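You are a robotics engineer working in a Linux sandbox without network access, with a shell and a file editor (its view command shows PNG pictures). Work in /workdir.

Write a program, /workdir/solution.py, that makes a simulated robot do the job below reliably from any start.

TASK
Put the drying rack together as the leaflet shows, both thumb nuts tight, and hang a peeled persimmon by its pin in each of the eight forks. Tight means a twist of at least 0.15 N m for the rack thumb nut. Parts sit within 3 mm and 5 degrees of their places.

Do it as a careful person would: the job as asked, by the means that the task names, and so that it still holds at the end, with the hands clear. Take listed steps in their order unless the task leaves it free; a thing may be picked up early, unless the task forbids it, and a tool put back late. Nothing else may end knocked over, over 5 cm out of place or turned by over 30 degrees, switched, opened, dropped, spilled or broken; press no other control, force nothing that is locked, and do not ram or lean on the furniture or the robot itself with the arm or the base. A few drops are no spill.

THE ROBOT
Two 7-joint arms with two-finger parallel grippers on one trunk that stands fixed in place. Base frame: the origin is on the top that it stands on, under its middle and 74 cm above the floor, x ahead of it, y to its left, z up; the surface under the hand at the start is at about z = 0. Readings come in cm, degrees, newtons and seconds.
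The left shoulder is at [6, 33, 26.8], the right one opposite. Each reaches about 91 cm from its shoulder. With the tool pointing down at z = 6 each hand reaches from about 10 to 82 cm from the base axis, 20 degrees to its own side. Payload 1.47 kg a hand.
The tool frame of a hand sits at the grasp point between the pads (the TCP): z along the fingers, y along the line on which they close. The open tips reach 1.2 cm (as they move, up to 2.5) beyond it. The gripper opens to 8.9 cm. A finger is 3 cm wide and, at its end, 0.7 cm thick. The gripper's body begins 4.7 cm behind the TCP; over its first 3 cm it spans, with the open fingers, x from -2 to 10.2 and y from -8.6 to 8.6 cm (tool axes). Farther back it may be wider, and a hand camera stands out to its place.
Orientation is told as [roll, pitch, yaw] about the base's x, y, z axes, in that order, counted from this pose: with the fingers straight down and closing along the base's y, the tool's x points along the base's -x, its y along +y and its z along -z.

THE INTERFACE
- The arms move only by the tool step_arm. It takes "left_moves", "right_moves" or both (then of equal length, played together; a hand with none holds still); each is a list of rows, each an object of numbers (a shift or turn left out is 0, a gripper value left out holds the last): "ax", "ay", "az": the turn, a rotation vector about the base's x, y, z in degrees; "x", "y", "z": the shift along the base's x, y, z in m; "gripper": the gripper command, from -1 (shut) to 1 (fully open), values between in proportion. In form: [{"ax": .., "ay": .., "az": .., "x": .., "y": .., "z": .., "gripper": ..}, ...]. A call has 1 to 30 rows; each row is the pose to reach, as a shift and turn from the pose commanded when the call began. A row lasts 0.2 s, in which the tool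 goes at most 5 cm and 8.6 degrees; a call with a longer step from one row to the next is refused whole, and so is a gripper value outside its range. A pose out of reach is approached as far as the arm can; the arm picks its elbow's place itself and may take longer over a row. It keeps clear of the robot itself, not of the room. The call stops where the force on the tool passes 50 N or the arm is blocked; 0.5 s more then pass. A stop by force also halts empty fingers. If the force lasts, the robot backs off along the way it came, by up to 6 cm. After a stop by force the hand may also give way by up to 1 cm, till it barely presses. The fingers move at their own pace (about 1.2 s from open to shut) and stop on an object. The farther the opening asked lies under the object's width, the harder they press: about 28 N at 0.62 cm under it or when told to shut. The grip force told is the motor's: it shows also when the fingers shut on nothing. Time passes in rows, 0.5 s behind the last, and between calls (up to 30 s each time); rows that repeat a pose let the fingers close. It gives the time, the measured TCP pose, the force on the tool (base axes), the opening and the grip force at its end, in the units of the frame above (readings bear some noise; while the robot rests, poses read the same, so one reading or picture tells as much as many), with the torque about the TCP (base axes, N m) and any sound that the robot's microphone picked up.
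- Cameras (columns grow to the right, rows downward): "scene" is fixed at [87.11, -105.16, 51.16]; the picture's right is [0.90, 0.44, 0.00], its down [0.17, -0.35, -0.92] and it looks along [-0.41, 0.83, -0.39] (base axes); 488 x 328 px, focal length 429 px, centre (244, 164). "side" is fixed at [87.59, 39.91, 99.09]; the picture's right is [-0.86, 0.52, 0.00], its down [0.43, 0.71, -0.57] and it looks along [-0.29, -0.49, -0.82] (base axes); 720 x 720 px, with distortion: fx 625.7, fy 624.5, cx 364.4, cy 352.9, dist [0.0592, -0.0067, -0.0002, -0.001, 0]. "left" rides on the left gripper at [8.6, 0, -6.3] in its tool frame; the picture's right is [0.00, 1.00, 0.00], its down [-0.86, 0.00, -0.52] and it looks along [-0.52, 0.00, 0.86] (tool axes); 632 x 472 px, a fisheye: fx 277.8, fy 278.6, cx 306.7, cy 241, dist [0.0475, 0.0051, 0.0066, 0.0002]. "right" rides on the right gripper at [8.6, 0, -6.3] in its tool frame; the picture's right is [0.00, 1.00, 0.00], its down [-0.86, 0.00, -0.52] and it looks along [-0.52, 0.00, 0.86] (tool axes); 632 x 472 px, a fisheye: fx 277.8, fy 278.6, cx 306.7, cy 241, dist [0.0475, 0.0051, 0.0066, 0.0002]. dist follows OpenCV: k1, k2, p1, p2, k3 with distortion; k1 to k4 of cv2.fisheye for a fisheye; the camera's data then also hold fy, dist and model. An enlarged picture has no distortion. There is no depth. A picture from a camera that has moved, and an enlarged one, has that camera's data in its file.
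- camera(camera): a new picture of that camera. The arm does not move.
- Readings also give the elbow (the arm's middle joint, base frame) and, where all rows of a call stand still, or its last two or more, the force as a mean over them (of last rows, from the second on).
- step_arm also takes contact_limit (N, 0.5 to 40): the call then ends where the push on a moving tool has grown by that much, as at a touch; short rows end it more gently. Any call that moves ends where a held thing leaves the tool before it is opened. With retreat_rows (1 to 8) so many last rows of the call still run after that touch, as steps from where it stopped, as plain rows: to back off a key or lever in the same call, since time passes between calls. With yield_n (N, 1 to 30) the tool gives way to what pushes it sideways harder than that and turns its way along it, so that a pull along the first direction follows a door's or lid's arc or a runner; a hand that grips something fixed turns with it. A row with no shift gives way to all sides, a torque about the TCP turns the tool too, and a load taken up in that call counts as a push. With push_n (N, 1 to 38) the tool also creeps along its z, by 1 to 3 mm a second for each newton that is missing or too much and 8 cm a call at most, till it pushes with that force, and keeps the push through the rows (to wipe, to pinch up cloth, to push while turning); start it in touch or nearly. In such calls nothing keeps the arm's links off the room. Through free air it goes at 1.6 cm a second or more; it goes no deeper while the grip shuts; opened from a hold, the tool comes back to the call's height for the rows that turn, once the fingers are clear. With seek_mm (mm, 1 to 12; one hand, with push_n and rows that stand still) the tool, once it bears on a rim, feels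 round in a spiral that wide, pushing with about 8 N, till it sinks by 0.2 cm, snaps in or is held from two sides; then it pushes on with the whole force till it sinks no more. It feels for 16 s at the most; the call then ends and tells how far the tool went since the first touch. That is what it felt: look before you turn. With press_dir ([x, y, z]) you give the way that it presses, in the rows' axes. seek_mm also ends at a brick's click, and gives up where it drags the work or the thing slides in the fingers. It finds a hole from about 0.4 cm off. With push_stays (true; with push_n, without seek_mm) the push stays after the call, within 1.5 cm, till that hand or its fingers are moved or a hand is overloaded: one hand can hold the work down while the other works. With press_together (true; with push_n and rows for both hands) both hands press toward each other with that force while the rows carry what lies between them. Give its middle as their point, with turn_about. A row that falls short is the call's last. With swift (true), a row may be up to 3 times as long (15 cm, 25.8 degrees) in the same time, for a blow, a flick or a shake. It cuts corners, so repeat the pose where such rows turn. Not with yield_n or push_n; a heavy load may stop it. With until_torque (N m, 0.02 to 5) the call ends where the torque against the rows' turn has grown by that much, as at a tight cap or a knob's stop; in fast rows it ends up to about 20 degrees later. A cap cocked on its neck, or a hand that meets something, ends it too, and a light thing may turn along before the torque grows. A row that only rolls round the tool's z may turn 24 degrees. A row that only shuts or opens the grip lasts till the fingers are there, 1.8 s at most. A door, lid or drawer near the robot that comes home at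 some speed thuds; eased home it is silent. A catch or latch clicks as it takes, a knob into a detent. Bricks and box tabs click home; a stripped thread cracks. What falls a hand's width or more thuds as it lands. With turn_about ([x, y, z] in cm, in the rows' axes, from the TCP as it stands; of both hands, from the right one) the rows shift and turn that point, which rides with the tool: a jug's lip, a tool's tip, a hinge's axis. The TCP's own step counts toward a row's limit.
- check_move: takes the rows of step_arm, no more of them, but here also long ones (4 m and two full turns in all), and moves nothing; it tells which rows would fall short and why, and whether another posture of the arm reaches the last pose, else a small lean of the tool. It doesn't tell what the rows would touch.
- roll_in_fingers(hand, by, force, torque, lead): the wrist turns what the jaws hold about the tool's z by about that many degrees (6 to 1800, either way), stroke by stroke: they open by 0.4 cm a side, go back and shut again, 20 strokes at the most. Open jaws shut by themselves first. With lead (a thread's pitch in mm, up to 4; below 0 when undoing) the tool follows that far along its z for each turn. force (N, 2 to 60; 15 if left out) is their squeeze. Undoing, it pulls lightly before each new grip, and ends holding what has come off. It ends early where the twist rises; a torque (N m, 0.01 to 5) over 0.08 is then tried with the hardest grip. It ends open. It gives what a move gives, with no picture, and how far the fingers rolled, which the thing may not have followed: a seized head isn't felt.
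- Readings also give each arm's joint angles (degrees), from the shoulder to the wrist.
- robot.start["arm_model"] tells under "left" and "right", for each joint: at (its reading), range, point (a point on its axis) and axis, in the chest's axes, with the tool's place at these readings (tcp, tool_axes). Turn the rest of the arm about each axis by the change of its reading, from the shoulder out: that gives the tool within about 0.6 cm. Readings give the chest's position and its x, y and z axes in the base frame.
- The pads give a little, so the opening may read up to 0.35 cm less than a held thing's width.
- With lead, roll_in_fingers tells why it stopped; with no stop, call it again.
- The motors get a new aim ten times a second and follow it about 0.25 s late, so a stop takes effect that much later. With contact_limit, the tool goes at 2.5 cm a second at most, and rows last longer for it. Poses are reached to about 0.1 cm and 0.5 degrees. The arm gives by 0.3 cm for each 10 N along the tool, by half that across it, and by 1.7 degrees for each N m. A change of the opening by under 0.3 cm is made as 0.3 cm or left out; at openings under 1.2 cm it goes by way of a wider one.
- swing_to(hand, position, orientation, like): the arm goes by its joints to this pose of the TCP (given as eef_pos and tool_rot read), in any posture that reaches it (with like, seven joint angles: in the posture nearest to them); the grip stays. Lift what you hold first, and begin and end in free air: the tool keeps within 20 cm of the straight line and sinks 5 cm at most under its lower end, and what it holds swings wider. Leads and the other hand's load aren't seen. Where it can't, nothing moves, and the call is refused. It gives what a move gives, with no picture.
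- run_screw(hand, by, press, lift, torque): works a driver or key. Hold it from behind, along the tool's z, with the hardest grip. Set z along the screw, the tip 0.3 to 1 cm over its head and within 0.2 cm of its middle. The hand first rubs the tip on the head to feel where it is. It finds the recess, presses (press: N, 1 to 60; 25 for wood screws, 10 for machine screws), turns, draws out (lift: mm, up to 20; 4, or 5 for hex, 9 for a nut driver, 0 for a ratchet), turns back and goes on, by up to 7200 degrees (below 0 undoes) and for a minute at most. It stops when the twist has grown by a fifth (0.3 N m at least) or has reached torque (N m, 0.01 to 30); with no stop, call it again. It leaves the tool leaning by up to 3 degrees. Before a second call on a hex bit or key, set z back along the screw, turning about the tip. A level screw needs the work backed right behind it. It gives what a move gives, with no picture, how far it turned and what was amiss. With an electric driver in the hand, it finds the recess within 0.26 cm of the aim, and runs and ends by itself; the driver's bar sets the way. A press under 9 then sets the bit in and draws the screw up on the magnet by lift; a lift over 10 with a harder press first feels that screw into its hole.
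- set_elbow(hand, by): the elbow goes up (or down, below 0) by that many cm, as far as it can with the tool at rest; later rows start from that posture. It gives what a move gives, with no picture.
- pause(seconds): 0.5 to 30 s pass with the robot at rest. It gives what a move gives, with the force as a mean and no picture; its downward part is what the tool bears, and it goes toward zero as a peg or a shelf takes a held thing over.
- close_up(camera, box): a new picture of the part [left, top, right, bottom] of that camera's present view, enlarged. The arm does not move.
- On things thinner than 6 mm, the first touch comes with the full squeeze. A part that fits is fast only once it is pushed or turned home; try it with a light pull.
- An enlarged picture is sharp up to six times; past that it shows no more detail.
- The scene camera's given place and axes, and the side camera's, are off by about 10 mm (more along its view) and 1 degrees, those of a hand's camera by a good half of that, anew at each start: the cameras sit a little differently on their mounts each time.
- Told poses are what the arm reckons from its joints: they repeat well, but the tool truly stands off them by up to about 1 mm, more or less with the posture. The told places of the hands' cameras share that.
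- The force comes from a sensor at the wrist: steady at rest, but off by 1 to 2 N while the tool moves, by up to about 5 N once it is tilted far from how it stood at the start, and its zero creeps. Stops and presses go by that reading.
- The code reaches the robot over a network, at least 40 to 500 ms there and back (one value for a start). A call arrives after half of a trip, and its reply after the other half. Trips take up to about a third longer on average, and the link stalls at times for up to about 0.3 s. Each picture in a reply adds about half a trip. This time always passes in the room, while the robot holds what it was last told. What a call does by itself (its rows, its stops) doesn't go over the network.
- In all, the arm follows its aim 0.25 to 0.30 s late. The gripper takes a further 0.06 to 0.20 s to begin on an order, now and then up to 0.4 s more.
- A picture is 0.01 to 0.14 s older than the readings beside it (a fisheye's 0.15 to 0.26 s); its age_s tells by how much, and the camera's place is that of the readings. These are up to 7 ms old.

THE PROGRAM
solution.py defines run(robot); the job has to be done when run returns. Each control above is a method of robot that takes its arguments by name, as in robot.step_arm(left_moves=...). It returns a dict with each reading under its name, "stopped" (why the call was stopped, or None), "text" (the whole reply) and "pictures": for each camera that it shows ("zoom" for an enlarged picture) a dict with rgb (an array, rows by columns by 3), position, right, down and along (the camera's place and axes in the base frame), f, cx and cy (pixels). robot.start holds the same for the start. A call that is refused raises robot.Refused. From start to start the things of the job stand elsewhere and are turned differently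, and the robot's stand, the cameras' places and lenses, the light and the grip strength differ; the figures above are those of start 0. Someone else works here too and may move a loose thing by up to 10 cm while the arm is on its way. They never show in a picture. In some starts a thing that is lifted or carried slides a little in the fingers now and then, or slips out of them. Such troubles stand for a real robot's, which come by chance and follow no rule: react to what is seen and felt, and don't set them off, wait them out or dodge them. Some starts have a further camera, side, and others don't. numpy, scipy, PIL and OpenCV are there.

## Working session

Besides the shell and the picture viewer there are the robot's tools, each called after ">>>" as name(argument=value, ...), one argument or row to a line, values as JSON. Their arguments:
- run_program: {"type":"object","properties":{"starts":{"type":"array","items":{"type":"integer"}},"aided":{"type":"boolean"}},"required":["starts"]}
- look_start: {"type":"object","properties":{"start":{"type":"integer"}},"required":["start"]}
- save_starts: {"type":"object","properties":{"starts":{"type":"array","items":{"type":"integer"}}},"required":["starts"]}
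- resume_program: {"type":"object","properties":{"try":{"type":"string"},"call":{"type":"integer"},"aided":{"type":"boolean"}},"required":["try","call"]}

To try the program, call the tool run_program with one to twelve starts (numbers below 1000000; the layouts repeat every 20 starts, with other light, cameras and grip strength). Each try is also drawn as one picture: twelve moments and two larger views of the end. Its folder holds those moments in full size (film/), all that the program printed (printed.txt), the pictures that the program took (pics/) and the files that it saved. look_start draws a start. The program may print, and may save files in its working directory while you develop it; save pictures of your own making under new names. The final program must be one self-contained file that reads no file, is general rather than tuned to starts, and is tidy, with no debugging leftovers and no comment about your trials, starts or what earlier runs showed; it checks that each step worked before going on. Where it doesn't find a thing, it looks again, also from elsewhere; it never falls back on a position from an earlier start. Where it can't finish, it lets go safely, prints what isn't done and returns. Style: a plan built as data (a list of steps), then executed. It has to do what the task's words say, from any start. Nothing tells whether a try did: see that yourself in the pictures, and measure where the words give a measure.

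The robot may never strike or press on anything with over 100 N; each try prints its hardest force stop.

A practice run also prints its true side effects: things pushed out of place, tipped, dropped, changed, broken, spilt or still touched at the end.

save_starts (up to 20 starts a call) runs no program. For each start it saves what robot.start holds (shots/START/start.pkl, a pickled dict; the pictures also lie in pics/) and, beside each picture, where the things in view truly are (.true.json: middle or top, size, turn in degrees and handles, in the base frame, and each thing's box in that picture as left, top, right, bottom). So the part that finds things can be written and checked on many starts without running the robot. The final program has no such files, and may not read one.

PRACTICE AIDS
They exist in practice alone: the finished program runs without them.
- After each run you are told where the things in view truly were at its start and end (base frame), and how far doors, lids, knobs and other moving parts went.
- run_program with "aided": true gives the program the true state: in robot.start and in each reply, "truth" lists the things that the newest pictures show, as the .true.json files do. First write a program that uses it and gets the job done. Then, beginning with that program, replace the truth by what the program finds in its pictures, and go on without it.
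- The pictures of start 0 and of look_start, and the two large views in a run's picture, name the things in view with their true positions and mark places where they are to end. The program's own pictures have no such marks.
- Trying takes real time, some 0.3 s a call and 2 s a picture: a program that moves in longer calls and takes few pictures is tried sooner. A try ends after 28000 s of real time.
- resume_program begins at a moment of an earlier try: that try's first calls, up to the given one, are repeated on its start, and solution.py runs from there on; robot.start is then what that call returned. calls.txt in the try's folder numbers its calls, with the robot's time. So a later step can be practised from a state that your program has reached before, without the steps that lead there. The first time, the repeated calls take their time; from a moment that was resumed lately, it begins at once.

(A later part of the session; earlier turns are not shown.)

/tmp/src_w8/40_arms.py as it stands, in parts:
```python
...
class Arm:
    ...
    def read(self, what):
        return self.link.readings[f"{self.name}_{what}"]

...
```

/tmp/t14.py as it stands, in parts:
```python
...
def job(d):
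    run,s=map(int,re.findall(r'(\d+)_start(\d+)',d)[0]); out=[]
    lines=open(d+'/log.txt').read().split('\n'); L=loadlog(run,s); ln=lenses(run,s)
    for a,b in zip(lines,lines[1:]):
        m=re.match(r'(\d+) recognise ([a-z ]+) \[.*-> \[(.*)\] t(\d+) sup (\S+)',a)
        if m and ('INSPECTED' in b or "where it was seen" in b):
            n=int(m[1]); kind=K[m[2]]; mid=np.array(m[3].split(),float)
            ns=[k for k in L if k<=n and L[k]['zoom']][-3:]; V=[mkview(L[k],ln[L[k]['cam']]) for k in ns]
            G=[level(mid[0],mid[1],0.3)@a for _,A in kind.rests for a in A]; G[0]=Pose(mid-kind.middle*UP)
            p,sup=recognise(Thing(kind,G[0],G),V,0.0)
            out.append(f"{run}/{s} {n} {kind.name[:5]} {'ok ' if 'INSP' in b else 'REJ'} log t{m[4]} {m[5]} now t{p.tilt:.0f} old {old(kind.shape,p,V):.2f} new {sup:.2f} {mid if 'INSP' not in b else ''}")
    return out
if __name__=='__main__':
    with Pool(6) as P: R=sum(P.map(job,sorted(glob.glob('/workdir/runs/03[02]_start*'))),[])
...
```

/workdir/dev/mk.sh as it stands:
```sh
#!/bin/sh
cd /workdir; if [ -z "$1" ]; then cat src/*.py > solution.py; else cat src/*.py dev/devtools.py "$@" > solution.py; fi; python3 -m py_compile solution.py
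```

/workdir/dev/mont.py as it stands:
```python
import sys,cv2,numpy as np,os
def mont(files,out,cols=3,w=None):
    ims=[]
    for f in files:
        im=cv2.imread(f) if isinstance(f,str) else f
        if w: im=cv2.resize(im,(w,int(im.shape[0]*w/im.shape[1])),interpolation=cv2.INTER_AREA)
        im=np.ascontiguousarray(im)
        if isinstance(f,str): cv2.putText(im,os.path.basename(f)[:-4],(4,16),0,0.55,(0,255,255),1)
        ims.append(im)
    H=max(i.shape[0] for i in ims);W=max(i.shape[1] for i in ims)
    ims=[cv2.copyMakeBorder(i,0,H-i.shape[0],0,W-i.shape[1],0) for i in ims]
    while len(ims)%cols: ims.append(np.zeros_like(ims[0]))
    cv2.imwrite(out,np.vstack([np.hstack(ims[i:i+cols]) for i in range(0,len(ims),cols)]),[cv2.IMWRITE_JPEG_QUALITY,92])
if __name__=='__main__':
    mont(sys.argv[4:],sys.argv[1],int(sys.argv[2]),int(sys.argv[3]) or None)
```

```bash
cd /workdir && pkill -f t14.py; grep -c "where it was seen" runs/03[02]*/log.txt | tr '\n' ' '; sed -i "s/if m and ('INSPECTED' in b or \"where it was seen\" in b):/if m and (('INSPECTED' in b and float(m[5])<0.5) or (\"where it was seen\" in b and float(m[5])>0.24)):/; s/            out.append(f/            print(f/; s/ else ''}\")/ else ''}\",flush=True)/" /tmp/t14.py && python3 - <<'EOF'
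s=open('/tmp/t14.py').read(); s=s[:s.index("if __name__")]+"for d in sorted(glob.glob('/workdir/runs/03[02]_start*')): job(d)\n"
open('/tmp/t14.py','w').write(s)
EOF
timeout 500 python3 /tmp/t14.py
```

```text
runs/030_start48/log.txt:0 runs/030_start57/log.txt:0 runs/030_start68/log.txt:0 runs/030_start77/log.txt:0 runs/032_start45/log.txt:0 runs/032_start46/log.txt:0 runs/032_start47/log.txt:0 runs/032_start49/log.txt:42 runs/032_start50/log.txt:0 runs/032_start51/log.txt:12 runs/032_start52/log.txt:44 runs/032_start53/log.txt:24 runs/032_start88/log.txt:0 runs/032_start97/log.txt:0 32/49 650 persi REJ log t64 0.25 now t78 old 0.24 new 0.28 [31.  42.   2.4]
32/49 892 persi REJ log t72 0.30 now t69 old 0.24 new 0.26 [29.4 41.8  2.5]
32/49 922 persi REJ log t50 0.30 now t50 old 0.29 new 0.30 [28.5 46.4  7.3]
32/49 1080 persi REJ log t74 0.25 now t72 old 0.29 new 0.29 [30.  48.4  4.4]
32/49 1136 persi REJ log t67 0.27 now t68 old 0.28 new 0.28 [24.8 42.   2.5]
32/49 1276 persi REJ log t65 0.27 now t67 old 0.28 new 0.28 [24.6 41.9  2.4]
32/49 1328 persi REJ log t64 0.25 now t61 old 0.28 new 0.29 [29.7 42.   2.4]
32/49 1446 persi REJ log t103 0.26 now t103 old 0.25 new 0.29 [30.8 53.9  4.7]
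32/49 1475 persi REJ log t68 0.27 now t67 old 0.28 new 0.28 [25.3 41.9  2.6]
32/49 1505 persi REJ log t67 0.27 now t65 old 0.23 new 0.29 [25.3 41.9  2.5]
32/51 870 rail REJ log t169 0.31 now t169 old 0.31 new 0.32 [60.1 14.3  2.8]
32/51 895 rail REJ log t170 0.30 now t171 old 0.28 new 0.31 [ 61.1 -17.7   1.3]
32/51 1026 rail REJ log t169 0.31 now t170 old 0.30 new 0.32 [ 61.1 -17.7   1.3]
32/51 1070 rail REJ log t169 0.34 now t171 old 0.23 new 0.29 [60.1 14.3  2.8]
32/51 1199 rail REJ log t168 0.30 now t170 old 0.32 new 0.34 [60.2 14.2  3.4]
32/51 1224 rail REJ log t109 0.28 now t61 old 0.24 new 0.27 [48.2  3.  14.9]
32/52 559 persi REJ log t60 0.26 now t61 old 0.25 new 0.29 [29.8 48.1  3.4]
32/52 974 persi REJ log t66 0.25 now t66 old 0.26 new 0.28 [24.8 41.9  2.3]
32/52 1030 persi REJ log t88 0.25 now t87 old 0.24 new 0.23 [25.5 57.3  3.9]
32/52 1055 persi REJ log t61 0.27 now t61 old 0.28 new 0.30 [29.8 48.1  3.5]
32/52 1114 persi REJ log t57 0.25 now t110 old 0.24 new 0.29 [27.7 43.5  4.5]
32/52 1149 persi REJ log t107 0.28 now t108 old 0.25 new 0.30 [30.  39.4  4.6]
32/52 1177 persi REJ log t74 0.30 now t75 old 0.30 new 0.29 [30.6 42.   3.3]
32/53 527 thumb REJ log t96 0.28 now t96 old 0.27 new 0.30 [33.2 47.1  2.3]
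32/53 636 thumb REJ log t74 0.25 now t84 old 0.32 new 0.33 [32.6 55.7  1.6]
32/53 689 thumb REJ log t65 0.28 now t68 old 0.25 new 0.26 [34.4 44.3  2.3]
32/53 775 thumb REJ log t111 0.25 now t116 old 0.21 new 0.23 [35.3 41.5  4.3]
32/53 801 thumb REJ log t99 0.26 now t77 old 0.25 new 0.28 [31.1 55.8  2.5]
32/53 830 thumb REJ log t95 0.28 now t85 old 0.29 new 0.30 [33.3 47.2  2.2]
32/53 856 thumb REJ log t109 0.27 now t111 old 0.28 new 0.28 [34.3 44.4  2.3]
32/88 719 persi ok  log t117 0.47 now t117 old 0.51 new 0.61 
```

View /workdir/runs/033_start1010/film.png

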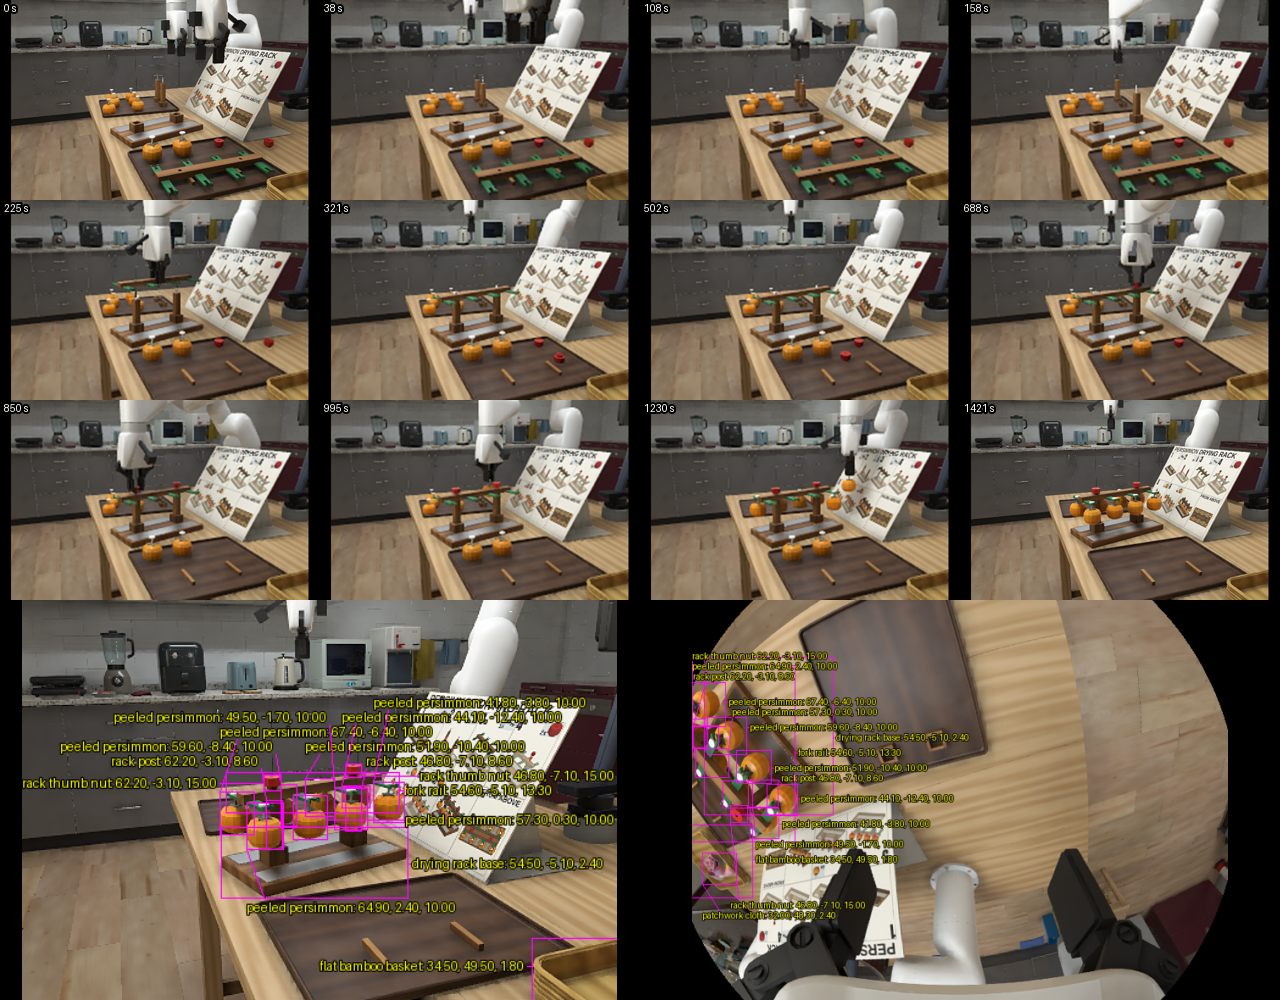

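```bash
cd /workdir/runs/033_start1010/pics && python3 /workdir/dev/mont.py /tmp/m.jpg 7 220 $(ls *_zoom.png | sed -n 25,52p); sed -n 215,300p ../calls.txt | tr '\n' ';' | cut -c1-2200
```

```text
215 481.7 s step_arm;216 483.0 s step_arm;217 484.7 s step_arm;218 486.5 s step_arm;219 491.6 s step_arm;220 493.1 s step_arm;221 493.3 s close_up;222 496.4 s step_arm;223 496.5 s check_move;224 497.8 s step_arm;225 501.6 s step_arm;226 509.0 s swing_to;227 510.2 s pause;228 512.7 s step_arm;229 512.9 s camera;230 516.1 s step_arm;231 516.2 s camera;232 519.2 s step_arm;233 519.4 s camera;234 524.6 s step_arm;235 526.5 s step_arm;236 529.0 s step_arm;237 529.1 s camera;238 532.4 s step_arm;239 532.5 s camera;240 535.5 s step_arm;241 535.7 s camera;242 546.3 s step_arm;243 551.5 s step_arm;244 553.4 s step_arm;245 557.2 s step_arm;246 557.4 s close_up;247 562.9 s step_arm;248 564.9 s step_arm;249 565.0 s close_up;250 567.4 s step_arm;251 572.5 s step_arm;252 574.4 s step_arm;253 574.6 s close_up;254 575.9 s step_arm;255 578.2 s step_arm;256 579.7 s step_arm;257 581.2 s step_arm;258 585.8 s step_arm;259 585.9 s close_up;260 586.2 s close_up;261 587.4 s step_arm;262 592.6 s step_arm;263 593.9 s step_arm;264 597.1 s step_arm;265 598.4 s step_arm;266 599.9 s step_arm;267 601.5 s step_arm;268 604.5 s step_arm;269 604.7 s close_up;270 610.0 s step_arm;271 610.9 s step_arm;272 612.6 s step_arm;273 614.9 s step_arm;274 616.0 s step_arm;275 617.6 s step_arm;276 619.9 s step_arm;277 621.2 s step_arm;278 623.7 s step_arm;279 624.8 s step_arm;280 626.4 s step_arm;281 629.4 s step_arm;282 630.7 s step_arm;283 633.1 s step_arm;284 634.2 s step_arm;285 635.7 s step_arm;286 638.1 s step_arm;287 639.4 s step_arm;288 641.7 s step_arm;289 642.8 s step_arm;290 644.3 s step_arm;291 647.2 s step_arm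;292 648.6 s step_arm;293 650.9 s step_arm;294 652.0 s step_arm;295 653.4 s step_arm;296 655.8 s step_arm;297 656.8 s step_arm;298 659.2 s step_arm;299 660.3 s step_arm;300 661.8 s step_arm;
```

View /tmp/m.jpg

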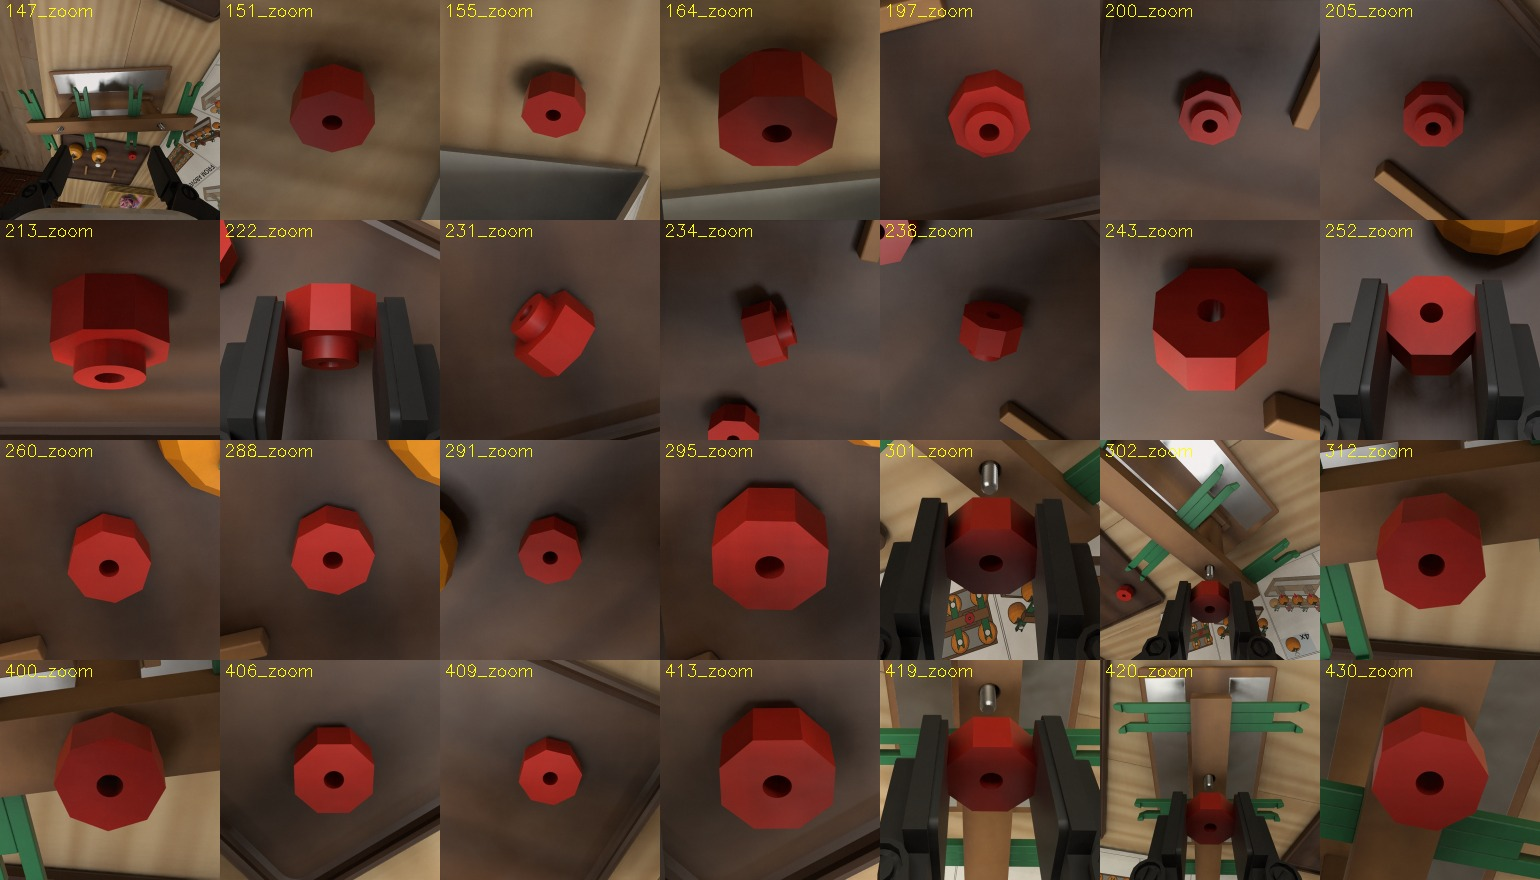

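```bash
cd /workdir && rm -rf /tmp/src_w8b && cp -r src /tmp/src_w8b && dev/mk.sh && python3 dev/unused.py
```

```text
unused ['_', 'run']
2314 lines; over 130: 0 over 140 0 over 120 50
```

>>> run_program(
  starts=[1013,1014,1015,1016,1017,1018,1019,1020,1028,1037,1048,1030],
)

```text
start 1013: the program ran to its end; ended at 1275 s after 580 calls; force stops 0; side effects: none; picture: runs/034_start1013/film.png
truly, at the start (base frame, cm): drying rack base middle [52.8, -13.3, 2.4], turned 161.0 degrees; rack post middle [42.6, -47.9, 7.1], turned 92.0 degrees; rack post middle [42.2, -38.9, 7.1], turned 92.0 degrees; fork rail middle [52.8, 22.1, 2.3], turned 179.0 degrees; peeled persimmon middle [63.7, -50.9, 3.8], turned 92.0 degrees; peeled persimmon middle [63.4, -42.7, 3.8], turned 129.0 degrees; peeled persimmon middle [63.1, -34.5, 3.8], turned 166.0 degrees; peeled persimmon middle [55.8, -51.9, 3.8], turned -39.0 degrees; peeled persimmon middle [54.4, -43.0, 3.8], turned -120.0 degrees; peeled persimmon middle [54.1, -34.8, 3.8], turned -83.0 degrees; peeled persimmon middle [63.0, 9.9, 3.8], turned -49.0 degrees; peeled persimmon middle [54.5, 10.1, 3.8], turned -12.0 degrees; rack thumb nut middle [48.0, 6.1, 1.5], turned -165.0 degrees; rack thumb nut middle [28.8, 13.6, 1.0], turned -53.0 degrees; persimmon tray middle [53.4, -43.0, 1.3], turned 92.0 degrees; drying rack leaflet middle [23.7, -14.5, 13.3], turned 92.0 degrees
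truly, at the end (base frame, cm): drying rack base middle [52.8, -13.3, 2.4], turned 161.0 degrees; rack post middle [60.3, -15.9, 8.6], turned 68.0 degrees; rack post middle [45.2, -10.7, 8.6], turned 158.0 degrees; fork rail middle [52.7, -13.3, 13.3], turned 162.0 degrees; peeled persimmon middle [65.6, -12.8, 10.0], turned -3.0 degrees; peeled persimmon middle [62.7, -21.3, 10.0], turned -144.0 degrees; peeled persimmon middle [58.0, -10.2, 10.0], turned 67.0 degrees; peeled persimmon middle [39.9, -13.7, 10.0], turned 58.0 degrees; peeled persimmon middle [47.4, -16.3, 10.0], turned -57.0 degrees; peeled persimmon middle [55.0, -18.8, 10.0], turned 4.0 degrees; peeled persimmon middle [50.3, -7.8, 10.0], turned -130.0 degrees; peeled persimmon middle [42.7, -5.1, 10.0], turned 5.0 degrees; rack thumb nut middle [60.3, -15.9, 15.0], turned 153.0 degrees; rack thumb nut middle [45.2, -10.7, 15.0], turned -167.0 degrees; patchwork cloth middle [32.0, 43.3, 2.4], its own corners [[31.7, 44.5, 0.6], [35.0, 54.9, 0.6], [29.1, 39.7, 3.1], [35.2, 38.0, 1.4]], 15% lying open; flat bamboo basket middle [34.5, 44.5, 1.8], turned 90.0 degrees
the persimmon at fork 7: the persimmon has moved
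The rack is built and all eight persimmons hang in it.

start 1014: the program ran to its end; ended at 1000 s after 554 calls; force stops 0; side effects: none; picture: runs/034_start1014/film.png
truly, at the start (base frame, cm): drying rack base middle [54.6, -7.2, 2.4], turned 89.0 degrees; rack post middle [43.6, -43.9, 7.1], turned 93.0 degrees; rack post middle [43.1, -34.9, 7.1], turned 93.0 degrees; fork rail middle [52.5, 27.0, 2.3], turned -180.0 degrees; peeled persimmon middle [64.7, -46.4, 3.8], turned 93.0 degrees; peeled persimmon middle [64.3, -38.3, 3.8], turned 130.0 degrees; peeled persimmon middle [63.9, -30.1, 3.8], turned 167.0 degrees; peeled persimmon middle [55.8, -46.9, 3.8], turned -156.0 degrees; peeled persimmon middle [55.3, -38.7, 3.8], turned -119.0 degrees; peeled persimmon middle [54.9, -30.6, 3.8], turned -82.0 degrees; peeled persimmon middle [63.0, 15.0, 3.8], turned -48.0 degrees; peeled persimmon middle [54.5, 15.0, 3.8], turned -11.0 degrees; rack thumb nut middle [47.0, 15.0, 1.5], turned 90.0 degrees; rack thumb nut middle [32.1, 18.9, 1.0], turned -104.0 degrees; fork rail tray middle [52.5, 22.0, 0.8], turned 90.0 degrees; drying rack leaflet middle [23.9, -8.4, 13.3], turned 91.0 degrees
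truly, at the end (base frame, cm): drying rack base middle [54.5, -7.2, 2.4], turned 88.0 degrees; rack post middle [54.3, -15.2, 8.6], turned 86.0 degrees; rack post middle [54.8, 0.8, 8.6], turned 85.0 degrees; fork rail middle [54.5, -7.2, 13.3], turned 89.0 degrees; peeled persimmon middle [59.0, -11.3, 10.0], turned 113.0 degrees; peeled persimmon middle [58.8, -19.4, 10.0], turned 126.0 degrees; peeled persimmon middle [59.2, -3.4, 10.0], turned 177.0 degrees; peeled persimmon middle [49.7, -19.1, 10.0], turned -142.0 degrees; peeled persimmon middle [49.9, -11.2, 10.0], turned -106.0 degrees; peeled persimmon middle [50.2, -3.1, 10.0], turned -97.0 degrees; peeled persimmon middle [59.4, 4.7, 10.0], turned -34.0 degrees; peeled persimmon middle [50.3, 4.9, 10.0], turned -7.0 degrees; rack thumb nut middle [54.8, 0.8, 15.0], turned 82.0 degrees; rack thumb nut middle [54.3, -15.2, 15.0], turned 169.0 degrees; patchwork cloth middle [32.0, 48.3, 2.4], its own corners [[31.7, 49.5, 0.6], [35.0, 59.9, 0.6], [29.1, 44.7, 3.1], [35.2, 43.0, 1.4]], 15% lying open; flat bamboo basket middle [34.5, 49.5, 1.8], turned 90.0 degrees
The rack is built and all eight persimmons hang in it.

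start 1015: the program ran to its end; ended at 1586 s after 776 calls; force stops 0; side effects: none; picture: runs/034_start1015/film.png
truly, at the start (base frame, cm): drying rack base middle [54.0, -8.3, 2.4], turned 91.0 degrees; rack post middle [41.5, -42.5, 7.1], turned 90.0 degrees; rack post middle [41.5, -33.5, 7.1], turned 90.0 degrees; fork rail middle [52.5, 27.1, 2.3], turned -177.0 degrees; peeled persimmon middle [62.5, -46.2, 3.8], turned 90.0 degrees; peeled persimmon middle [65.7, -36.3, 3.8], turned 165.0 degrees; peeled persimmon middle [67.1, -21.7, 3.3], turned 102.0 degrees; peeled persimmon middle [53.5, -46.2, 3.8], turned -159.0 degrees; peeled persimmon middle [53.5, -38.0, 3.8], turned -122.0 degrees; peeled persimmon middle [53.5, -29.8, 3.8], turned -85.0 degrees; peeled persimmon middle [63.7, 15.7, 3.8], turned -45.0 degrees; peeled persimmon middle [55.2, 15.3, 3.8], turned -8.0 degrees; rack thumb nut middle [45.9, 10.8, 1.5], turned 96.0 degrees; rack thumb nut middle [40.5, 10.5, 1.5], turned 116.0 degrees; fork rail tray middle [52.8, 22.1, 0.8], turned 93.0 degrees; drying rack leaflet middle [24.0, -8.0, 13.3], turned 90.0 degrees
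truly, at the end (base frame, cm): drying rack base middle [54.0, -8.4, 2.4], turned 90.0 degrees; rack post middle [54.1, -16.3, 8.6], turned 88.0 degrees; rack post middle [54.0, -0.4, 8.6], turned 88.0 degrees; fork rail middle [54.0, -8.4, 13.3], turned 91.0 degrees; peeled persimmon middle [58.7, -12.3, 10.0], turned 91.0 degrees; peeled persimmon middle [58.9, -20.3, 10.0], turned 167.0 degrees; peeled persimmon middle [58.5, -4.3, 10.0], turned 94.0 degrees; peeled persimmon middle [49.8, -20.6, 10.0], turned -141.0 degrees; peeled persimmon middle [49.6, -12.5, 10.0], turned -123.0 degrees; peeled persimmon middle [49.4, -4.5, 10.0], turned -86.0 degrees; peeled persimmon middle [58.4, 3.6, 10.0], turned -34.0 degrees; peeled persimmon middle [49.2, 3.4, 10.0], turned 1.0 degrees; rack thumb nut middle [54.1, -16.3, 15.0], turned -3.0 degrees; rack thumb nut middle [54.0, -0.4, 15.0], turned 82.0 degrees; patchwork cloth middle [32.0, 48.3, 2.4], its own corners [[31.7, 49.5, 0.6], [35.0, 59.9, 0.6], [29.1, 44.7, 3.1], [35.2, 43.0, 1.4]], 15% lying open; flat bamboo basket middle [34.5, 49.5, 1.8], turned 90.0 degrees
the thumb nut at the first stud: the right hand was stopped: stopped in row 18 (right hand): the held thing left the tool; the commanded pose is now the measured one
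the thumb nut at the first stud: the thumb nut doesn't sit in the first stud
the thumb nut at the first stud: the right hand was stopped: stopped in row 16 (right hand): the held thing left the tool; the commanded pose is now the measured one
the thumb nut at the first stud: the right hand was stopped: stopped in row 8 (right hand): the arm was blocked (upper arm on something outside); the commanded pose is now the measured one
the persimmon at fork 2: the persimmon has moved
The rack is built and all eight persimmons hang in it.

start 1016: the program ran to its end; ended at 1224 s after 662 calls; force stops 0; side effects: none; picture: runs/034_start1016/film.png
truly, at the start (base frame, cm): drying rack base middle [54.8, -7.0, 2.4], turned 87.0 degrees; rack post middle [41.5, -42.5, 7.1], turned 90.0 degrees; rack post middle [41.5, -33.5, 7.1], turned 90.0 degrees; fork rail middle [52.5, 27.0, 2.3], turned -180.0 degrees; peeled persimmon middle [62.5, -46.2, 3.8], turned 90.0 degrees; peeled persimmon middle [62.5, -38.0, 3.8], turned 127.0 degrees; peeled persimmon middle [68.5, -21.3, 3.3], turned -50.0 degrees; peeled persimmon middle [53.5, -46.2, 3.8], turned -159.0 degrees; peeled persimmon middle [53.5, -38.0, 3.8], turned -122.0 degrees; peeled persimmon middle [53.5, -29.8, 3.8], turned -85.0 degrees; peeled persimmon middle [63.0, 15.0, 3.8], turned -48.0 degrees; peeled persimmon middle [54.5, 15.0, 3.8], turned -11.0 degrees; rack thumb nut middle [47.0, 15.0, 1.5], turned 90.0 degrees; rack thumb nut middle [26.4, 18.1, 1.0], turned -111.0 degrees; fork rail tray middle [52.5, 22.0, 0.8], turned 90.0 degrees; drying rack leaflet middle [23.8, -7.2, 13.3], turned 90.0 degrees
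truly, at the end (base frame, cm): drying rack base middle [54.8, -7.1, 2.4], turned 87.0 degrees; rack post middle [54.4, -15.1, 8.6], turned 84.0 degrees; rack post middle [55.2, 0.9, 8.6], turned 84.0 degrees; fork rail middle [54.8, -7.1, 13.3], turned 87.0 degrees; peeled persimmon middle [58.7, -19.4, 10.0], turned 102.0 degrees; peeled persimmon middle [59.2, -11.5, 10.0], turned 120.0 degrees; peeled persimmon middle [59.7, -3.4, 10.0], turned -65.0 degrees; peeled persimmon middle [49.6, -18.8, 10.0], turned -137.0 degrees; peeled persimmon middle [50.1, -10.8, 10.0], turned -138.0 degrees; peeled persimmon middle [50.5, -2.9, 10.0], turned -108.0 degrees; peeled persimmon middle [60.1, 4.7, 10.0], turned -19.0 degrees; peeled persimmon middle [51.0, 5.2, 10.0], turned 5.0 degrees; rack thumb nut middle [55.2, 0.9, 15.0], turned 79.0 degrees; rack thumb nut middle [54.4, -15.1, 15.0], turned -144.0 degrees; patchwork cloth middle [32.0, 48.3, 2.4], its own corners [[31.7, 49.5, 0.6], [35.0, 59.9, 0.6], [29.1, 44.7, 3.1], [35.2, 43.0, 1.4]], 15% lying open; flat bamboo basket middle [34.5, 49.5, 1.8], turned 90.0 degrees
the rail at the posts: the rail doesn't go in
The rack is built and all eight persimmons hang in it.

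start 1017: the program ran to its end; ended at 1698 s after 898 calls; force stops 0; side effects: none; picture: runs/034_start1017/film.png
truly, at the start (base frame, cm): drying rack base middle [52.6, -19.2, 2.4], turned -4.0 degrees; rack post middle [41.9, -51.8, 7.1], turned 88.0 degrees; rack post middle [42.3, -42.8, 7.1], turned 88.0 degrees; fork rail middle [51.8, 17.8, 2.3], turned -179.0 degrees; peeled persimmon middle [62.7, -56.4, 3.8], turned 88.0 degrees; peeled persimmon middle [63.1, -48.2, 3.8], turned 125.0 degrees; peeled persimmon middle [63.4, -40.0, 3.8], turned 162.0 degrees; peeled persimmon middle [47.5, -56.1, 3.8], turned 83.0 degrees; peeled persimmon middle [54.1, -47.8, 3.8], turned -124.0 degrees; peeled persimmon middle [54.4, -39.6, 3.8], turned -87.0 degrees; peeled persimmon middle [62.4, 5.9, 3.8], turned -47.0 degrees; peeled persimmon middle [53.9, 5.8, 3.8], turned -10.0 degrees; rack thumb nut middle [46.3, 7.9, 1.5], turned 162.0 degrees; rack thumb nut middle [40.8, -3.6, 1.3], turned -177.0 degrees; fork rail tray middle [51.8, 12.8, 0.8], turned 91.0 degrees; drying rack leaflet middle [24.0, -18.0, 13.3], turned 90.0 degrees
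truly, at the end (base frame, cm): drying rack base middle [52.6, -19.1, 2.4], turned -4.0 degrees; rack post middle [60.5, -19.7, 8.6], turned 84.0 degrees; rack post middle [44.6, -18.6, 8.6], turned 83.0 degrees; fork rail middle [52.5, -19.2, 13.3], turned 176.0 degrees; peeled persimmon middle [56.7, -14.8, 10.0], turned 12.0 degrees; peeled persimmon middle [64.8, -15.3, 10.0], turned 36.0 degrees; peeled persimmon middle [64.2, -24.3, 10.0], turned -105.0 degrees; peeled persimmon middle [40.3, -22.9, 10.0], turned -163.0 degrees; peeled persimmon middle [56.1, -23.9, 10.0], turned -9.0 degrees; peeled persimmon middle [48.2, -23.4, 10.0], turned 13.0 degrees; peeled persimmon middle [48.7, -14.4, 10.0], turned -117.0 degrees; peeled persimmon middle [40.8, -13.8, 10.0], turned -150.0 degrees; rack thumb nut middle [44.6, -18.6, 15.0], turned 31.0 degrees; rack thumb nut middle [60.5, -19.7, 15.0], turned -12.0 degrees; patchwork cloth middle [32.0, 38.3, 2.4], its own corners [[31.7, 39.5, 0.6], [35.0, 49.9, 0.6], [29.1, 34.7, 3.1], [35.2, 33.0, 1.4]], 15% lying open; flat bamboo basket middle [34.5, 39.5, 1.8], turned 90.0 degrees
the persimmon at fork 6: the persimmon has moved
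the persimmon at fork 7: the right hand was stopped: stopped in row 4 (right hand): the held thing left the tool; the commanded pose is now the measured one
The rack is built and all eight persimmons hang in it.

start 1018: the program ran to its end; ended at 1174 s after 605 calls; force stops 0; side effects: none; picture: runs/034_start1018/film.png
truly, at the start (base frame, cm): drying rack base middle [53.8, -6.1, 2.4], turned 21.0 degrees; rack post middle [41.8, -42.2, 7.1], turned 88.0 degrees; rack post middle [42.2, -33.2, 7.1], turned 88.0 degrees; fork rail middle [58.5, 27.1, 2.3], turned 177.0 degrees; peeled persimmon middle [62.7, -46.7, 3.8], turned 88.0 degrees; peeled persimmon middle [64.5, -39.0, 3.8], turned 63.0 degrees; peeled persimmon middle [63.3, -30.3, 3.8], turned 162.0 degrees; peeled persimmon middle [53.7, -46.4, 3.8], turned -161.0 degrees; peeled persimmon middle [54.0, -38.2, 3.8], turned -124.0 degrees; peeled persimmon middle [54.3, -30.0, 3.8], turned -87.0 degrees; peeled persimmon middle [63.0, 15.2, 3.8], turned -49.0 degrees; peeled persimmon middle [54.5, 15.3, 3.8], turned -12.0 degrees; rack thumb nut middle [45.7, 14.8, 1.5], turned -38.0 degrees; rack thumb nut middle [38.8, 14.6, 1.5], turned 110.0 degrees; drying rack leaflet middle [23.3, -8.9, 13.3], turned 92.0 degrees; fork rail tray middle [52.6, 22.3, 0.8], turned 89.0 degrees
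truly, at the end (base frame, cm): drying rack base middle [53.8, -6.1, 2.4], turned 21.0 degrees; rack post middle [61.2, -3.2, 8.6], turned 109.0 degrees; rack post middle [46.3, -8.9, 8.6], turned 108.0 degrees; fork rail middle [53.8, -6.1, 13.3], turned -159.0 degrees; peeled persimmon middle [51.7, -11.8, 10.0], turned -154.0 degrees; peeled persimmon middle [66.6, -6.0, 10.0], turned 167.0 degrees; peeled persimmon middle [59.2, -8.9, 10.0], turned -88.0 degrees; peeled persimmon middle [41.0, -6.2, 10.0], turned 135.0 degrees; peeled persimmon middle [44.2, -14.5, 10.0], turned 6.0 degrees; peeled persimmon middle [48.5, -3.3, 10.0], turned -164.0 degrees; peeled persimmon middle [63.5, 2.5, 10.0], turned -100.0 degrees; peeled persimmon middle [56.0, -0.4, 10.0], turned -62.0 degrees; rack thumb nut middle [61.2, -3.2, 15.0], turned -80.0 degrees; rack thumb nut middle [46.3, -8.9, 15.0], turned 101.0 degrees; patchwork cloth middle [32.0, 48.3, 2.4], its own corners [[31.7, 49.5, 0.6], [35.0, 59.9, 0.6], [29.1, 44.7, 3.1], [35.2, 43.0, 1.4]], 15% lying open; flat bamboo basket middle [34.5, 49.5, 1.8], turned 90.0 degrees
the thumb nut at the first stud: the thumb nut has moved
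The rack is built and all eight persimmons hang in it.

start 1019: the program ran to its end; ended at 1107 s after 585 calls; force stops 0; side effects: none; picture: runs/034_start1019/film.png
truly, at the start (base frame, cm): drying rack base middle [55.5, -8.3, 2.4], turned -80.0 degrees; rack post middle [43.2, -43.6, 7.1], turned 92.0 degrees; rack post middle [42.8, -34.6, 7.1], turned 92.0 degrees; fork rail middle [52.9, 27.5, 2.3], turned -178.0 degrees; peeled persimmon middle [64.3, -46.5, 3.8], turned 92.0 degrees; peeled persimmon middle [64.0, -38.3, 3.8], turned 129.0 degrees; peeled persimmon middle [63.7, -30.1, 3.8], turned 166.0 degrees; peeled persimmon middle [55.3, -46.8, 3.8], turned -157.0 degrees; peeled persimmon middle [55.0, -38.6, 3.8], turned -120.0 degrees; peeled persimmon middle [54.7, -30.4, 3.8], turned -83.0 degrees; peeled persimmon middle [63.7, 15.8, 3.8], turned -46.0 degrees; peeled persimmon middle [55.2, 15.6, 3.8], turned -9.0 degrees; rack thumb nut middle [48.2, 11.7, 1.5], turned 120.0 degrees; rack thumb nut middle [34.1, 22.0, 1.0], turned 118.0 degrees; persimmon tray middle [54.0, -38.7, 1.3], turned 92.0 degrees; drying rack leaflet middle [24.3, -11.7, 13.3], turned 90.0 degrees
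truly, at the end (base frame, cm): drying rack base middle [55.5, -8.2, 2.4], turned -80.0 degrees; rack post middle [56.8, -16.1, 8.6], turned 97.0 degrees; rack post middle [54.2, -0.3, 8.6], turned 97.0 degrees; fork rail middle [55.4, -8.3, 13.3], turned 100.0 degrees; peeled persimmon middle [62.0, -19.5, 10.0], turned 98.0 degrees; peeled persimmon middle [60.6, -11.6, 10.0], turned 145.0 degrees; peeled persimmon middle [59.3, -3.6, 10.0], turned -177.0 degrees; peeled persimmon middle [53.1, -20.9, 10.0], turned -124.0 degrees; peeled persimmon middle [51.6, -13.0, 10.0], turned -105.0 degrees; peeled persimmon middle [50.3, -5.2, 10.0], turned -38.0 degrees; peeled persimmon middle [57.9, 4.2, 10.0], turned -11.0 degrees; peeled persimmon middle [48.9, 2.7, 10.0], turned 32.0 degrees; rack thumb nut middle [54.2, -0.3, 15.0], turned 90.0 degrees; rack thumb nut middle [56.8, -16.1, 15.0], turned 91.0 degrees; patchwork cloth middle [32.0, 48.3, 2.4], its own corners [[31.7, 49.5, 0.6], [35.0, 59.9, 0.6], [29.1, 44.7, 3.1], [35.2, 43.0, 1.4]], 15% lying open; flat bamboo basket middle [34.5, 49.5, 1.8], turned 90.0 degrees
the persimmon at fork 1: the right hand was stopped: stopped in row 6 (right hand): the held thing left the tool; the commanded pose is now the measured one
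The rack is built and all eight persimmons hang in it.

start 1020: the program ran to its end; ended at 1034 s after 558 calls; force stops 0; side effects: none; picture: runs/034_start1020/film.png
truly, at the start (base frame, cm): drying rack base middle [49.8, -7.7, 2.4], turned 82.0 degrees; rack post middle [41.5, -42.5, 7.1], turned 90.0 degrees; rack post middle [41.5, -33.5, 7.1], turned 90.0 degrees; fork rail middle [58.3, 27.8, 2.3], turned -5.0 degrees; peeled persimmon middle [62.5, -46.2, 3.8], turned 90.0 degrees; peeled persimmon middle [62.5, -38.0, 3.8], turned 127.0 degrees; peeled persimmon middle [62.5, -29.8, 3.8], turned 164.0 degrees; peeled persimmon middle [53.5, -46.2, 3.8], turned -159.0 degrees; peeled persimmon middle [53.5, -38.0, 3.8], turned -122.0 degrees; peeled persimmon middle [53.5, -29.8, 3.8], turned -85.0 degrees; peeled persimmon middle [63.8, 16.4, 3.8], turned -89.0 degrees; peeled persimmon middle [54.9, 15.0, 3.8], turned -10.0 degrees; rack thumb nut middle [47.3, 17.4, 1.5], turned 8.0 degrees; rack thumb nut middle [42.1, 11.0, 1.5], turned -29.0 degrees; fork rail tray middle [52.8, 22.0, 0.8], turned 91.0 degrees; drying rack leaflet middle [23.7, 2.9, 13.3], turned 89.0 degrees
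truly, at the end (base frame, cm): drying rack base middle [49.8, -7.6, 2.4], turned 82.0 degrees; rack post middle [48.7, -15.5, 8.6], turned 80.0 degrees; rack post middle [51.0, 0.3, 8.6], turned 79.0 degrees; fork rail middle [49.7, -7.7, 13.3], turned -98.0 degrees; peeled persimmon middle [52.6, -20.2, 10.0], turned 107.0 degrees; peeled persimmon middle [53.8, -12.3, 10.0], turned 108.0 degrees; peeled persimmon middle [54.8, -4.3, 10.0], turned 145.0 degrees; peeled persimmon middle [43.8, -19.1, 10.0], turned -159.0 degrees; peeled persimmon middle [44.8, -11.2, 10.0], turned -111.0 degrees; peeled persimmon middle [45.8, -3.1, 10.0], turned -109.0 degrees; peeled persimmon middle [55.9, 3.5, 10.0], turned -92.0 degrees; peeled persimmon middle [46.9, 4.8, 10.0], turned 3.0 degrees; rack thumb nut middle [51.0, 0.3, 15.0], turned -18.0 degrees; rack thumb nut middle [48.7, -15.5, 15.0], turned -104.0 degrees; patchwork cloth middle [32.0, 48.3, 2.4], its own corners [[31.7, 49.5, 0.6], [35.0, 59.9, 0.6], [29.1, 44.7, 3.1], [35.2, 43.0, 1.4]], 15% lying open; flat bamboo basket middle [34.5, 49.5, 1.8], turned 90.0 degrees
The rack is built and all eight persimmons hang in it.

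start 1028: the program ran to its end; ended at 1921 s after 974 calls; force stops 0; side effects: none; picture: runs/034_start1028/film.png
truly, at the start (base frame, cm): drying rack base middle [53.7, -7.8, 2.4], turned -9.0 degrees; rack post middle [41.2, -41.6, 7.1], turned 83.0 degrees; rack post middle [42.3, -32.6, 7.1], turned 83.0 degrees; fork rail middle [55.3, 26.9, 2.3], turned 179.0 degrees; peeled persimmon middle [61.6, -47.8, 3.8], turned 83.0 degrees; peeled persimmon middle [62.6, -39.6, 3.8], turned 120.0 degrees; peeled persimmon middle [63.5, -31.5, 3.8], turned 157.0 degrees; peeled persimmon middle [49.7, -46.8, 3.8], turned -66.0 degrees; peeled persimmon middle [53.6, -38.5, 3.8], turned -129.0 degrees; peeled persimmon middle [54.6, -30.4, 3.8], turned -92.0 degrees; peeled persimmon middle [63.0, 15.0, 3.8], turned -48.0 degrees; peeled persimmon middle [54.5, 15.0, 3.8], turned -11.0 degrees; rack thumb nut middle [40.2, 16.1, 1.5], turned 10.0 degrees; rack thumb nut middle [35.9, 6.0, 1.3], turned -16.0 degrees; drying rack leaflet middle [24.0, -8.0, 13.3], turned 90.0 degrees; persimmon tray middle [52.6, -38.4, 1.3], turned 83.0 degrees
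truly, at the end (base frame, cm): drying rack base middle [53.7, -7.8, 2.4], turned -9.0 degrees; rack post middle [61.6, -9.0, 8.6], turned 79.0 degrees; rack post middle [45.8, -6.5, 8.6], turned 78.0 degrees; fork rail middle [53.8, -7.9, 13.3], turned 171.0 degrees; peeled persimmon middle [57.0, -13.0, 10.0], turned -174.0 degrees; peeled persimmon middle [65.0, -14.2, 10.0], turned -159.0 degrees; peeled persimmon middle [66.4, -5.3, 10.0], turned 67.0 degrees; peeled persimmon middle [41.3, -10.5, 10.0], turned 21.0 degrees; peeled persimmon middle [49.3, -11.7, 10.0], turned -44.0 degrees; peeled persimmon middle [42.7, -1.4, 10.0], turned -17.0 degrees; peeled persimmon middle [58.5, -4.0, 10.0], turned -136.0 degrees; peeled persimmon middle [50.5, -2.8, 10.0], turned 126.0 degrees; rack thumb nut middle [61.6, -9.0, 15.0], turned 32.0 degrees; rack thumb nut middle [45.8, -6.5, 15.0], turned 70.0 degrees; patchwork cloth middle [32.0, 48.3, 2.4], its own corners [[31.7, 49.5, 0.6], [35.0, 59.9, 0.6], [29.1, 44.7, 3.1], [35.2, 43.0, 1.4]], 15% lying open; flat bamboo basket middle [34.5, 49.5, 1.8], turned 90.0 degrees
the post at the second socket: the right hand was stopped: stopped in row 4 (right hand): the held thing left the tool; the commanded pose is now the measured one
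the post at the second socket: the post isn't in the fingers
the thumb nut at the first stud: the right hand was stopped: stopped in row 6 (right hand): the held thing left the tool; the commanded pose is now the measured one
the thumb nut at the first stud: step_arm was refused: row 11 steps farther than a row can; nothing moved
the thumb nut at the first stud: step_arm was refused: row 3 steps farther than a row can; nothing moved
the thumb nut at the first stud: step_arm was refused: row 3 steps farther than a row can; nothing moved
the thumb nut at the first stud: the right hand was stopped: stopped in row 6 (right hand): the held thing left the tool; the commanded pose is now the measured one
the persimmon at fork 3: the left hand was stopped: stopped in row 14 (left hand): the held thing left the tool; the commanded pose is now the measured one
The rack is built and all eight persimmons hang in it.

start 1037: the program ran to its end; ended at 1387 s after 739 calls; force stops 0; side effects: none; picture: runs/034_start1037/film.png
truly, at the start (base frame, cm): drying rack base middle [52.6, -19.2, 2.4], turned -4.0 degrees; rack post middle [41.9, -51.8, 7.1], turned 88.0 degrees; rack post middle [42.3, -42.8, 7.1], turned 88.0 degrees; fork rail middle [51.8, 17.8, 2.3], turned -179.0 degrees; peeled persimmon middle [62.7, -56.4, 3.8], turned 88.0 degrees; peeled persimmon middle [63.1, -48.2, 3.8], turned 125.0 degrees; peeled persimmon middle [63.4, -40.0, 3.8], turned 162.0 degrees; peeled persimmon middle [47.5, -56.1, 3.8], turned 83.0 degrees; peeled persimmon middle [54.1, -47.8, 3.8], turned -124.0 degrees; peeled persimmon middle [54.4, -39.6, 3.8], turned -87.0 degrees; peeled persimmon middle [62.4, 5.9, 3.8], turned -47.0 degrees;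 peeled persimmon middle [53.9, 5.8, 3.8], turned -10.0 degrees; rack thumb nut middle [46.3, 7.9, 1.5], turned 162.0 degrees; rack thumb nut middle [40.8, -3.6, 1.3], turned -177.0 degrees; fork rail tray middle [51.8, 12.8, 0.8], turned 91.0 degrees; drying rack leaflet middle [24.0, -18.0, 13.3], turned 90.0 degrees
truly, at the end (base frame, cm): drying rack base middle [52.5, -19.2, 2.4], turned -4.0 degrees; rack post middle [60.5, -19.7, 8.6], turned 85.0 degrees; rack post middle [44.6, -18.6, 8.6], turned 83.0 degrees; fork rail middle [52.6, -19.3, 13.3], turned 176.0 degrees; peeled persimmon middle [56.8, -15.0, 10.0], turned 10.0 degrees; peeled persimmon middle [64.9, -15.5, 10.0], turned 41.0 degrees; peeled persimmon middle [64.3, -24.5, 10.0], turned -108.0 degrees; peeled persimmon middle [40.3, -22.9, 10.0], turned -168.0 degrees; peeled persimmon middle [48.3, -23.4, 10.0], turned -18.0 degrees; peeled persimmon middle [56.3, -24.0, 10.0], turned 11.0 degrees; peeled persimmon middle [48.9, -14.5, 10.0], turned -119.0 degrees; peeled persimmon middle [40.9, -13.9, 10.0], turned -138.0 degrees; rack thumb nut middle [60.5, -19.7, 15.0], turned -8.0 degrees; rack thumb nut middle [44.6, -18.6, 15.0], turned 32.0 degrees; patchwork cloth middle [32.0, 38.3, 2.4], its own corners [[31.7, 39.5, 0.6], [35.0, 49.9, 0.6], [29.1, 34.7, 3.1], [35.2, 33.0, 1.4]], 15% lying open; flat bamboo basket middle [34.5, 39.5, 1.8], turned 90.0 degrees
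The rack is built and all eight persimmons hang in it.

start 1048: the program ran to its end; ended at 1288 s after 694 calls; force stops 0; side effects: none; picture: runs/034_start1048/film.png
truly, at the start (base frame, cm): drying rack base middle [53.7, -7.8, 2.4], turned -9.0 degrees; rack post middle [41.2, -41.6, 7.1], turned 83.0 degrees; rack post middle [42.3, -32.6, 7.1], turned 83.0 degrees; fork rail middle [55.3, 26.9, 2.3], turned 179.0 degrees; peeled persimmon middle [61.6, -47.8, 3.8], turned 83.0 degrees; peeled persimmon middle [62.6, -39.6, 3.8], turned 120.0 degrees; peeled persimmon middle [63.5, -31.5, 3.8], turned 157.0 degrees; peeled persimmon middle [49.7, -46.8, 3.8], turned -66.0 degrees; peeled persimmon middle [53.6, -38.5, 3.8], turned -129.0 degrees; peeled persimmon middle [54.6, -30.4, 3.8], turned -92.0 degrees; peeled persimmon middle [63.0, 15.0, 3.8], turned -48.0 degrees; peeled persimmon middle [54.5, 15.0, 3.8], turned -11.0 degrees; rack thumb nut middle [40.2, 16.1, 1.5], turned 10.0 degrees; rack thumb nut middle [35.9, 6.0, 1.3], turned -16.0 degrees; drying rack leaflet middle [24.0, -8.0, 13.3], turned 90.0 degrees; fork rail tray middle [52.5, 22.0, 0.8], turned 90.0 degrees
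truly, at the end (base frame, cm): drying rack base middle [53.7, -7.8, 2.4], turned -9.0 degrees; rack post middle [61.6, -9.0, 8.6], turned 79.0 degrees; rack post middle [45.7, -6.6, 8.6], turned 79.0 degrees; fork rail middle [53.7, -7.9, 13.3], turned 172.0 degrees; peeled persimmon middle [57.0, -12.9, 10.0], turned -168.0 degrees; peeled persimmon middle [64.8, -14.1, 10.0], turned -163.0 degrees; peeled persimmon middle [66.2, -5.0, 10.0], turned 53.0 degrees; peeled persimmon middle [41.2, -10.6, 10.0], turned 44.0 degrees; peeled persimmon middle [49.2, -11.7, 10.0], turned -27.0 degrees; peeled persimmon middle [42.5, -1.7, 10.0], turned -5.0 degrees; peeled persimmon middle [58.4, -3.9, 10.0], turned -122.0 degrees; peeled persimmon middle [50.4, -2.7, 10.0], turned -91.0 degrees; rack thumb nut middle [61.6, -9.0, 15.0], turned 27.0 degrees; rack thumb nut middle [45.7, -6.6, 15.0], turned -108.0 degrees; patchwork cloth middle [32.0, 48.3, 2.4], its own corners [[31.7, 49.5, 0.6], [35.0, 59.9, 0.6], [29.1, 44.7, 3.1], [35.2, 43.0, 1.4]], 15% lying open; flat bamboo basket middle [34.5, 49.5, 1.8], turned 90.0 degrees
The rack is built and all eight persimmons hang in it.

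start 1030: the program ran to its end; ended at 1247 s after 650 calls; force stops 0; side effects: none; picture: runs/034_start1030/film.png
truly, at the start (base frame, cm): drying rack base middle [54.6, -5.1, 2.4], turned 14.0 degrees; rack post middle [41.8, -41.8, 7.1], turned 86.0 degrees; rack post middle [42.4, -32.9, 7.1], turned 86.0 degrees; fork rail middle [52.5, 27.0, 2.3], turned -180.0 degrees; peeled persimmon middle [62.5, -47.0, 3.8], turned 86.0 degrees; peeled persimmon middle [63.0, -38.8, 3.8], turned 123.0 degrees; peeled persimmon middle [66.8, -29.3, 3.8], turned -156.0 degrees; peeled persimmon middle [53.5, -46.3, 3.8], turned -163.0 degrees; peeled persimmon middle [54.0, -38.2, 3.8], turned -126.0 degrees; peeled persimmon middle [54.6, -30.0, 3.8], turned -89.0 degrees; peeled persimmon middle [63.0, 15.0, 3.8], turned -48.0 degrees; peeled persimmon middle [54.5, 15.0, 3.8], turned -11.0 degrees; rack thumb nut middle [42.4, 13.8, 1.5], turned 30.0 degrees; rack thumb nut middle [28.2, 17.9, 1.0], turned -33.0 degrees; drying rack leaflet middle [24.0, -8.0, 13.3], turned 90.0 degrees; persimmon tray middle [53.0, -38.1, 1.3], turned 86.0 degrees
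truly, at the end (base frame, cm): drying rack base middle [54.6, -5.1, 2.4], turned 14.0 degrees; rack post middle [62.3, -3.1, 8.6], turned 101.0 degrees; rack post middle [46.8, -7.1, 8.6], turned 102.0 degrees; fork rail middle [54.6, -5.0, 13.3], turned -166.0 degrees; peeled persimmon middle [51.9, -10.4, 10.0], turned -141.0 degrees; peeled persimmon middle [59.7, -8.4, 10.0], turned -121.0 degrees; peeled persimmon middle [67.4, -6.4, 10.0], turned -62.0 degrees; peeled persimmon middle [44.1, -12.4, 10.0], turned -32.0 degrees; peeled persimmon middle [41.9, -3.6, 10.0], turned 171.0 degrees; peeled persimmon middle [49.7, -1.6, 10.0], turned -158.0 degrees; peeled persimmon middle [65.1, 2.3, 10.0], turned -97.0 degrees; peeled persimmon middle [57.4, 0.4, 10.0], turned -72.0 degrees; rack thumb nut middle [46.8, -7.1, 15.0], turned -85.0 degrees; rack thumb nut middle [62.3, -3.1, 15.0], turned -42.0 degrees; patchwork cloth middle [32.0, 48.3, 2.4], its own corners [[31.7, 49.5, 0.6], [35.0, 59.9, 0.6], [29.1, 44.7, 3.1], [35.2, 43.0, 1.4]], 15% lying open; flat bamboo basket middle [34.5, 49.5, 1.8], turned 90.0 degrees
the persimmon at fork 1: the persimmon has moved
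the persimmon at fork 3: the right hand was stopped: stopped in row 10 (right hand): the held thing left the tool; the commanded pose is now the measured one
The rack is built and all eight persimmons hang in it.
```

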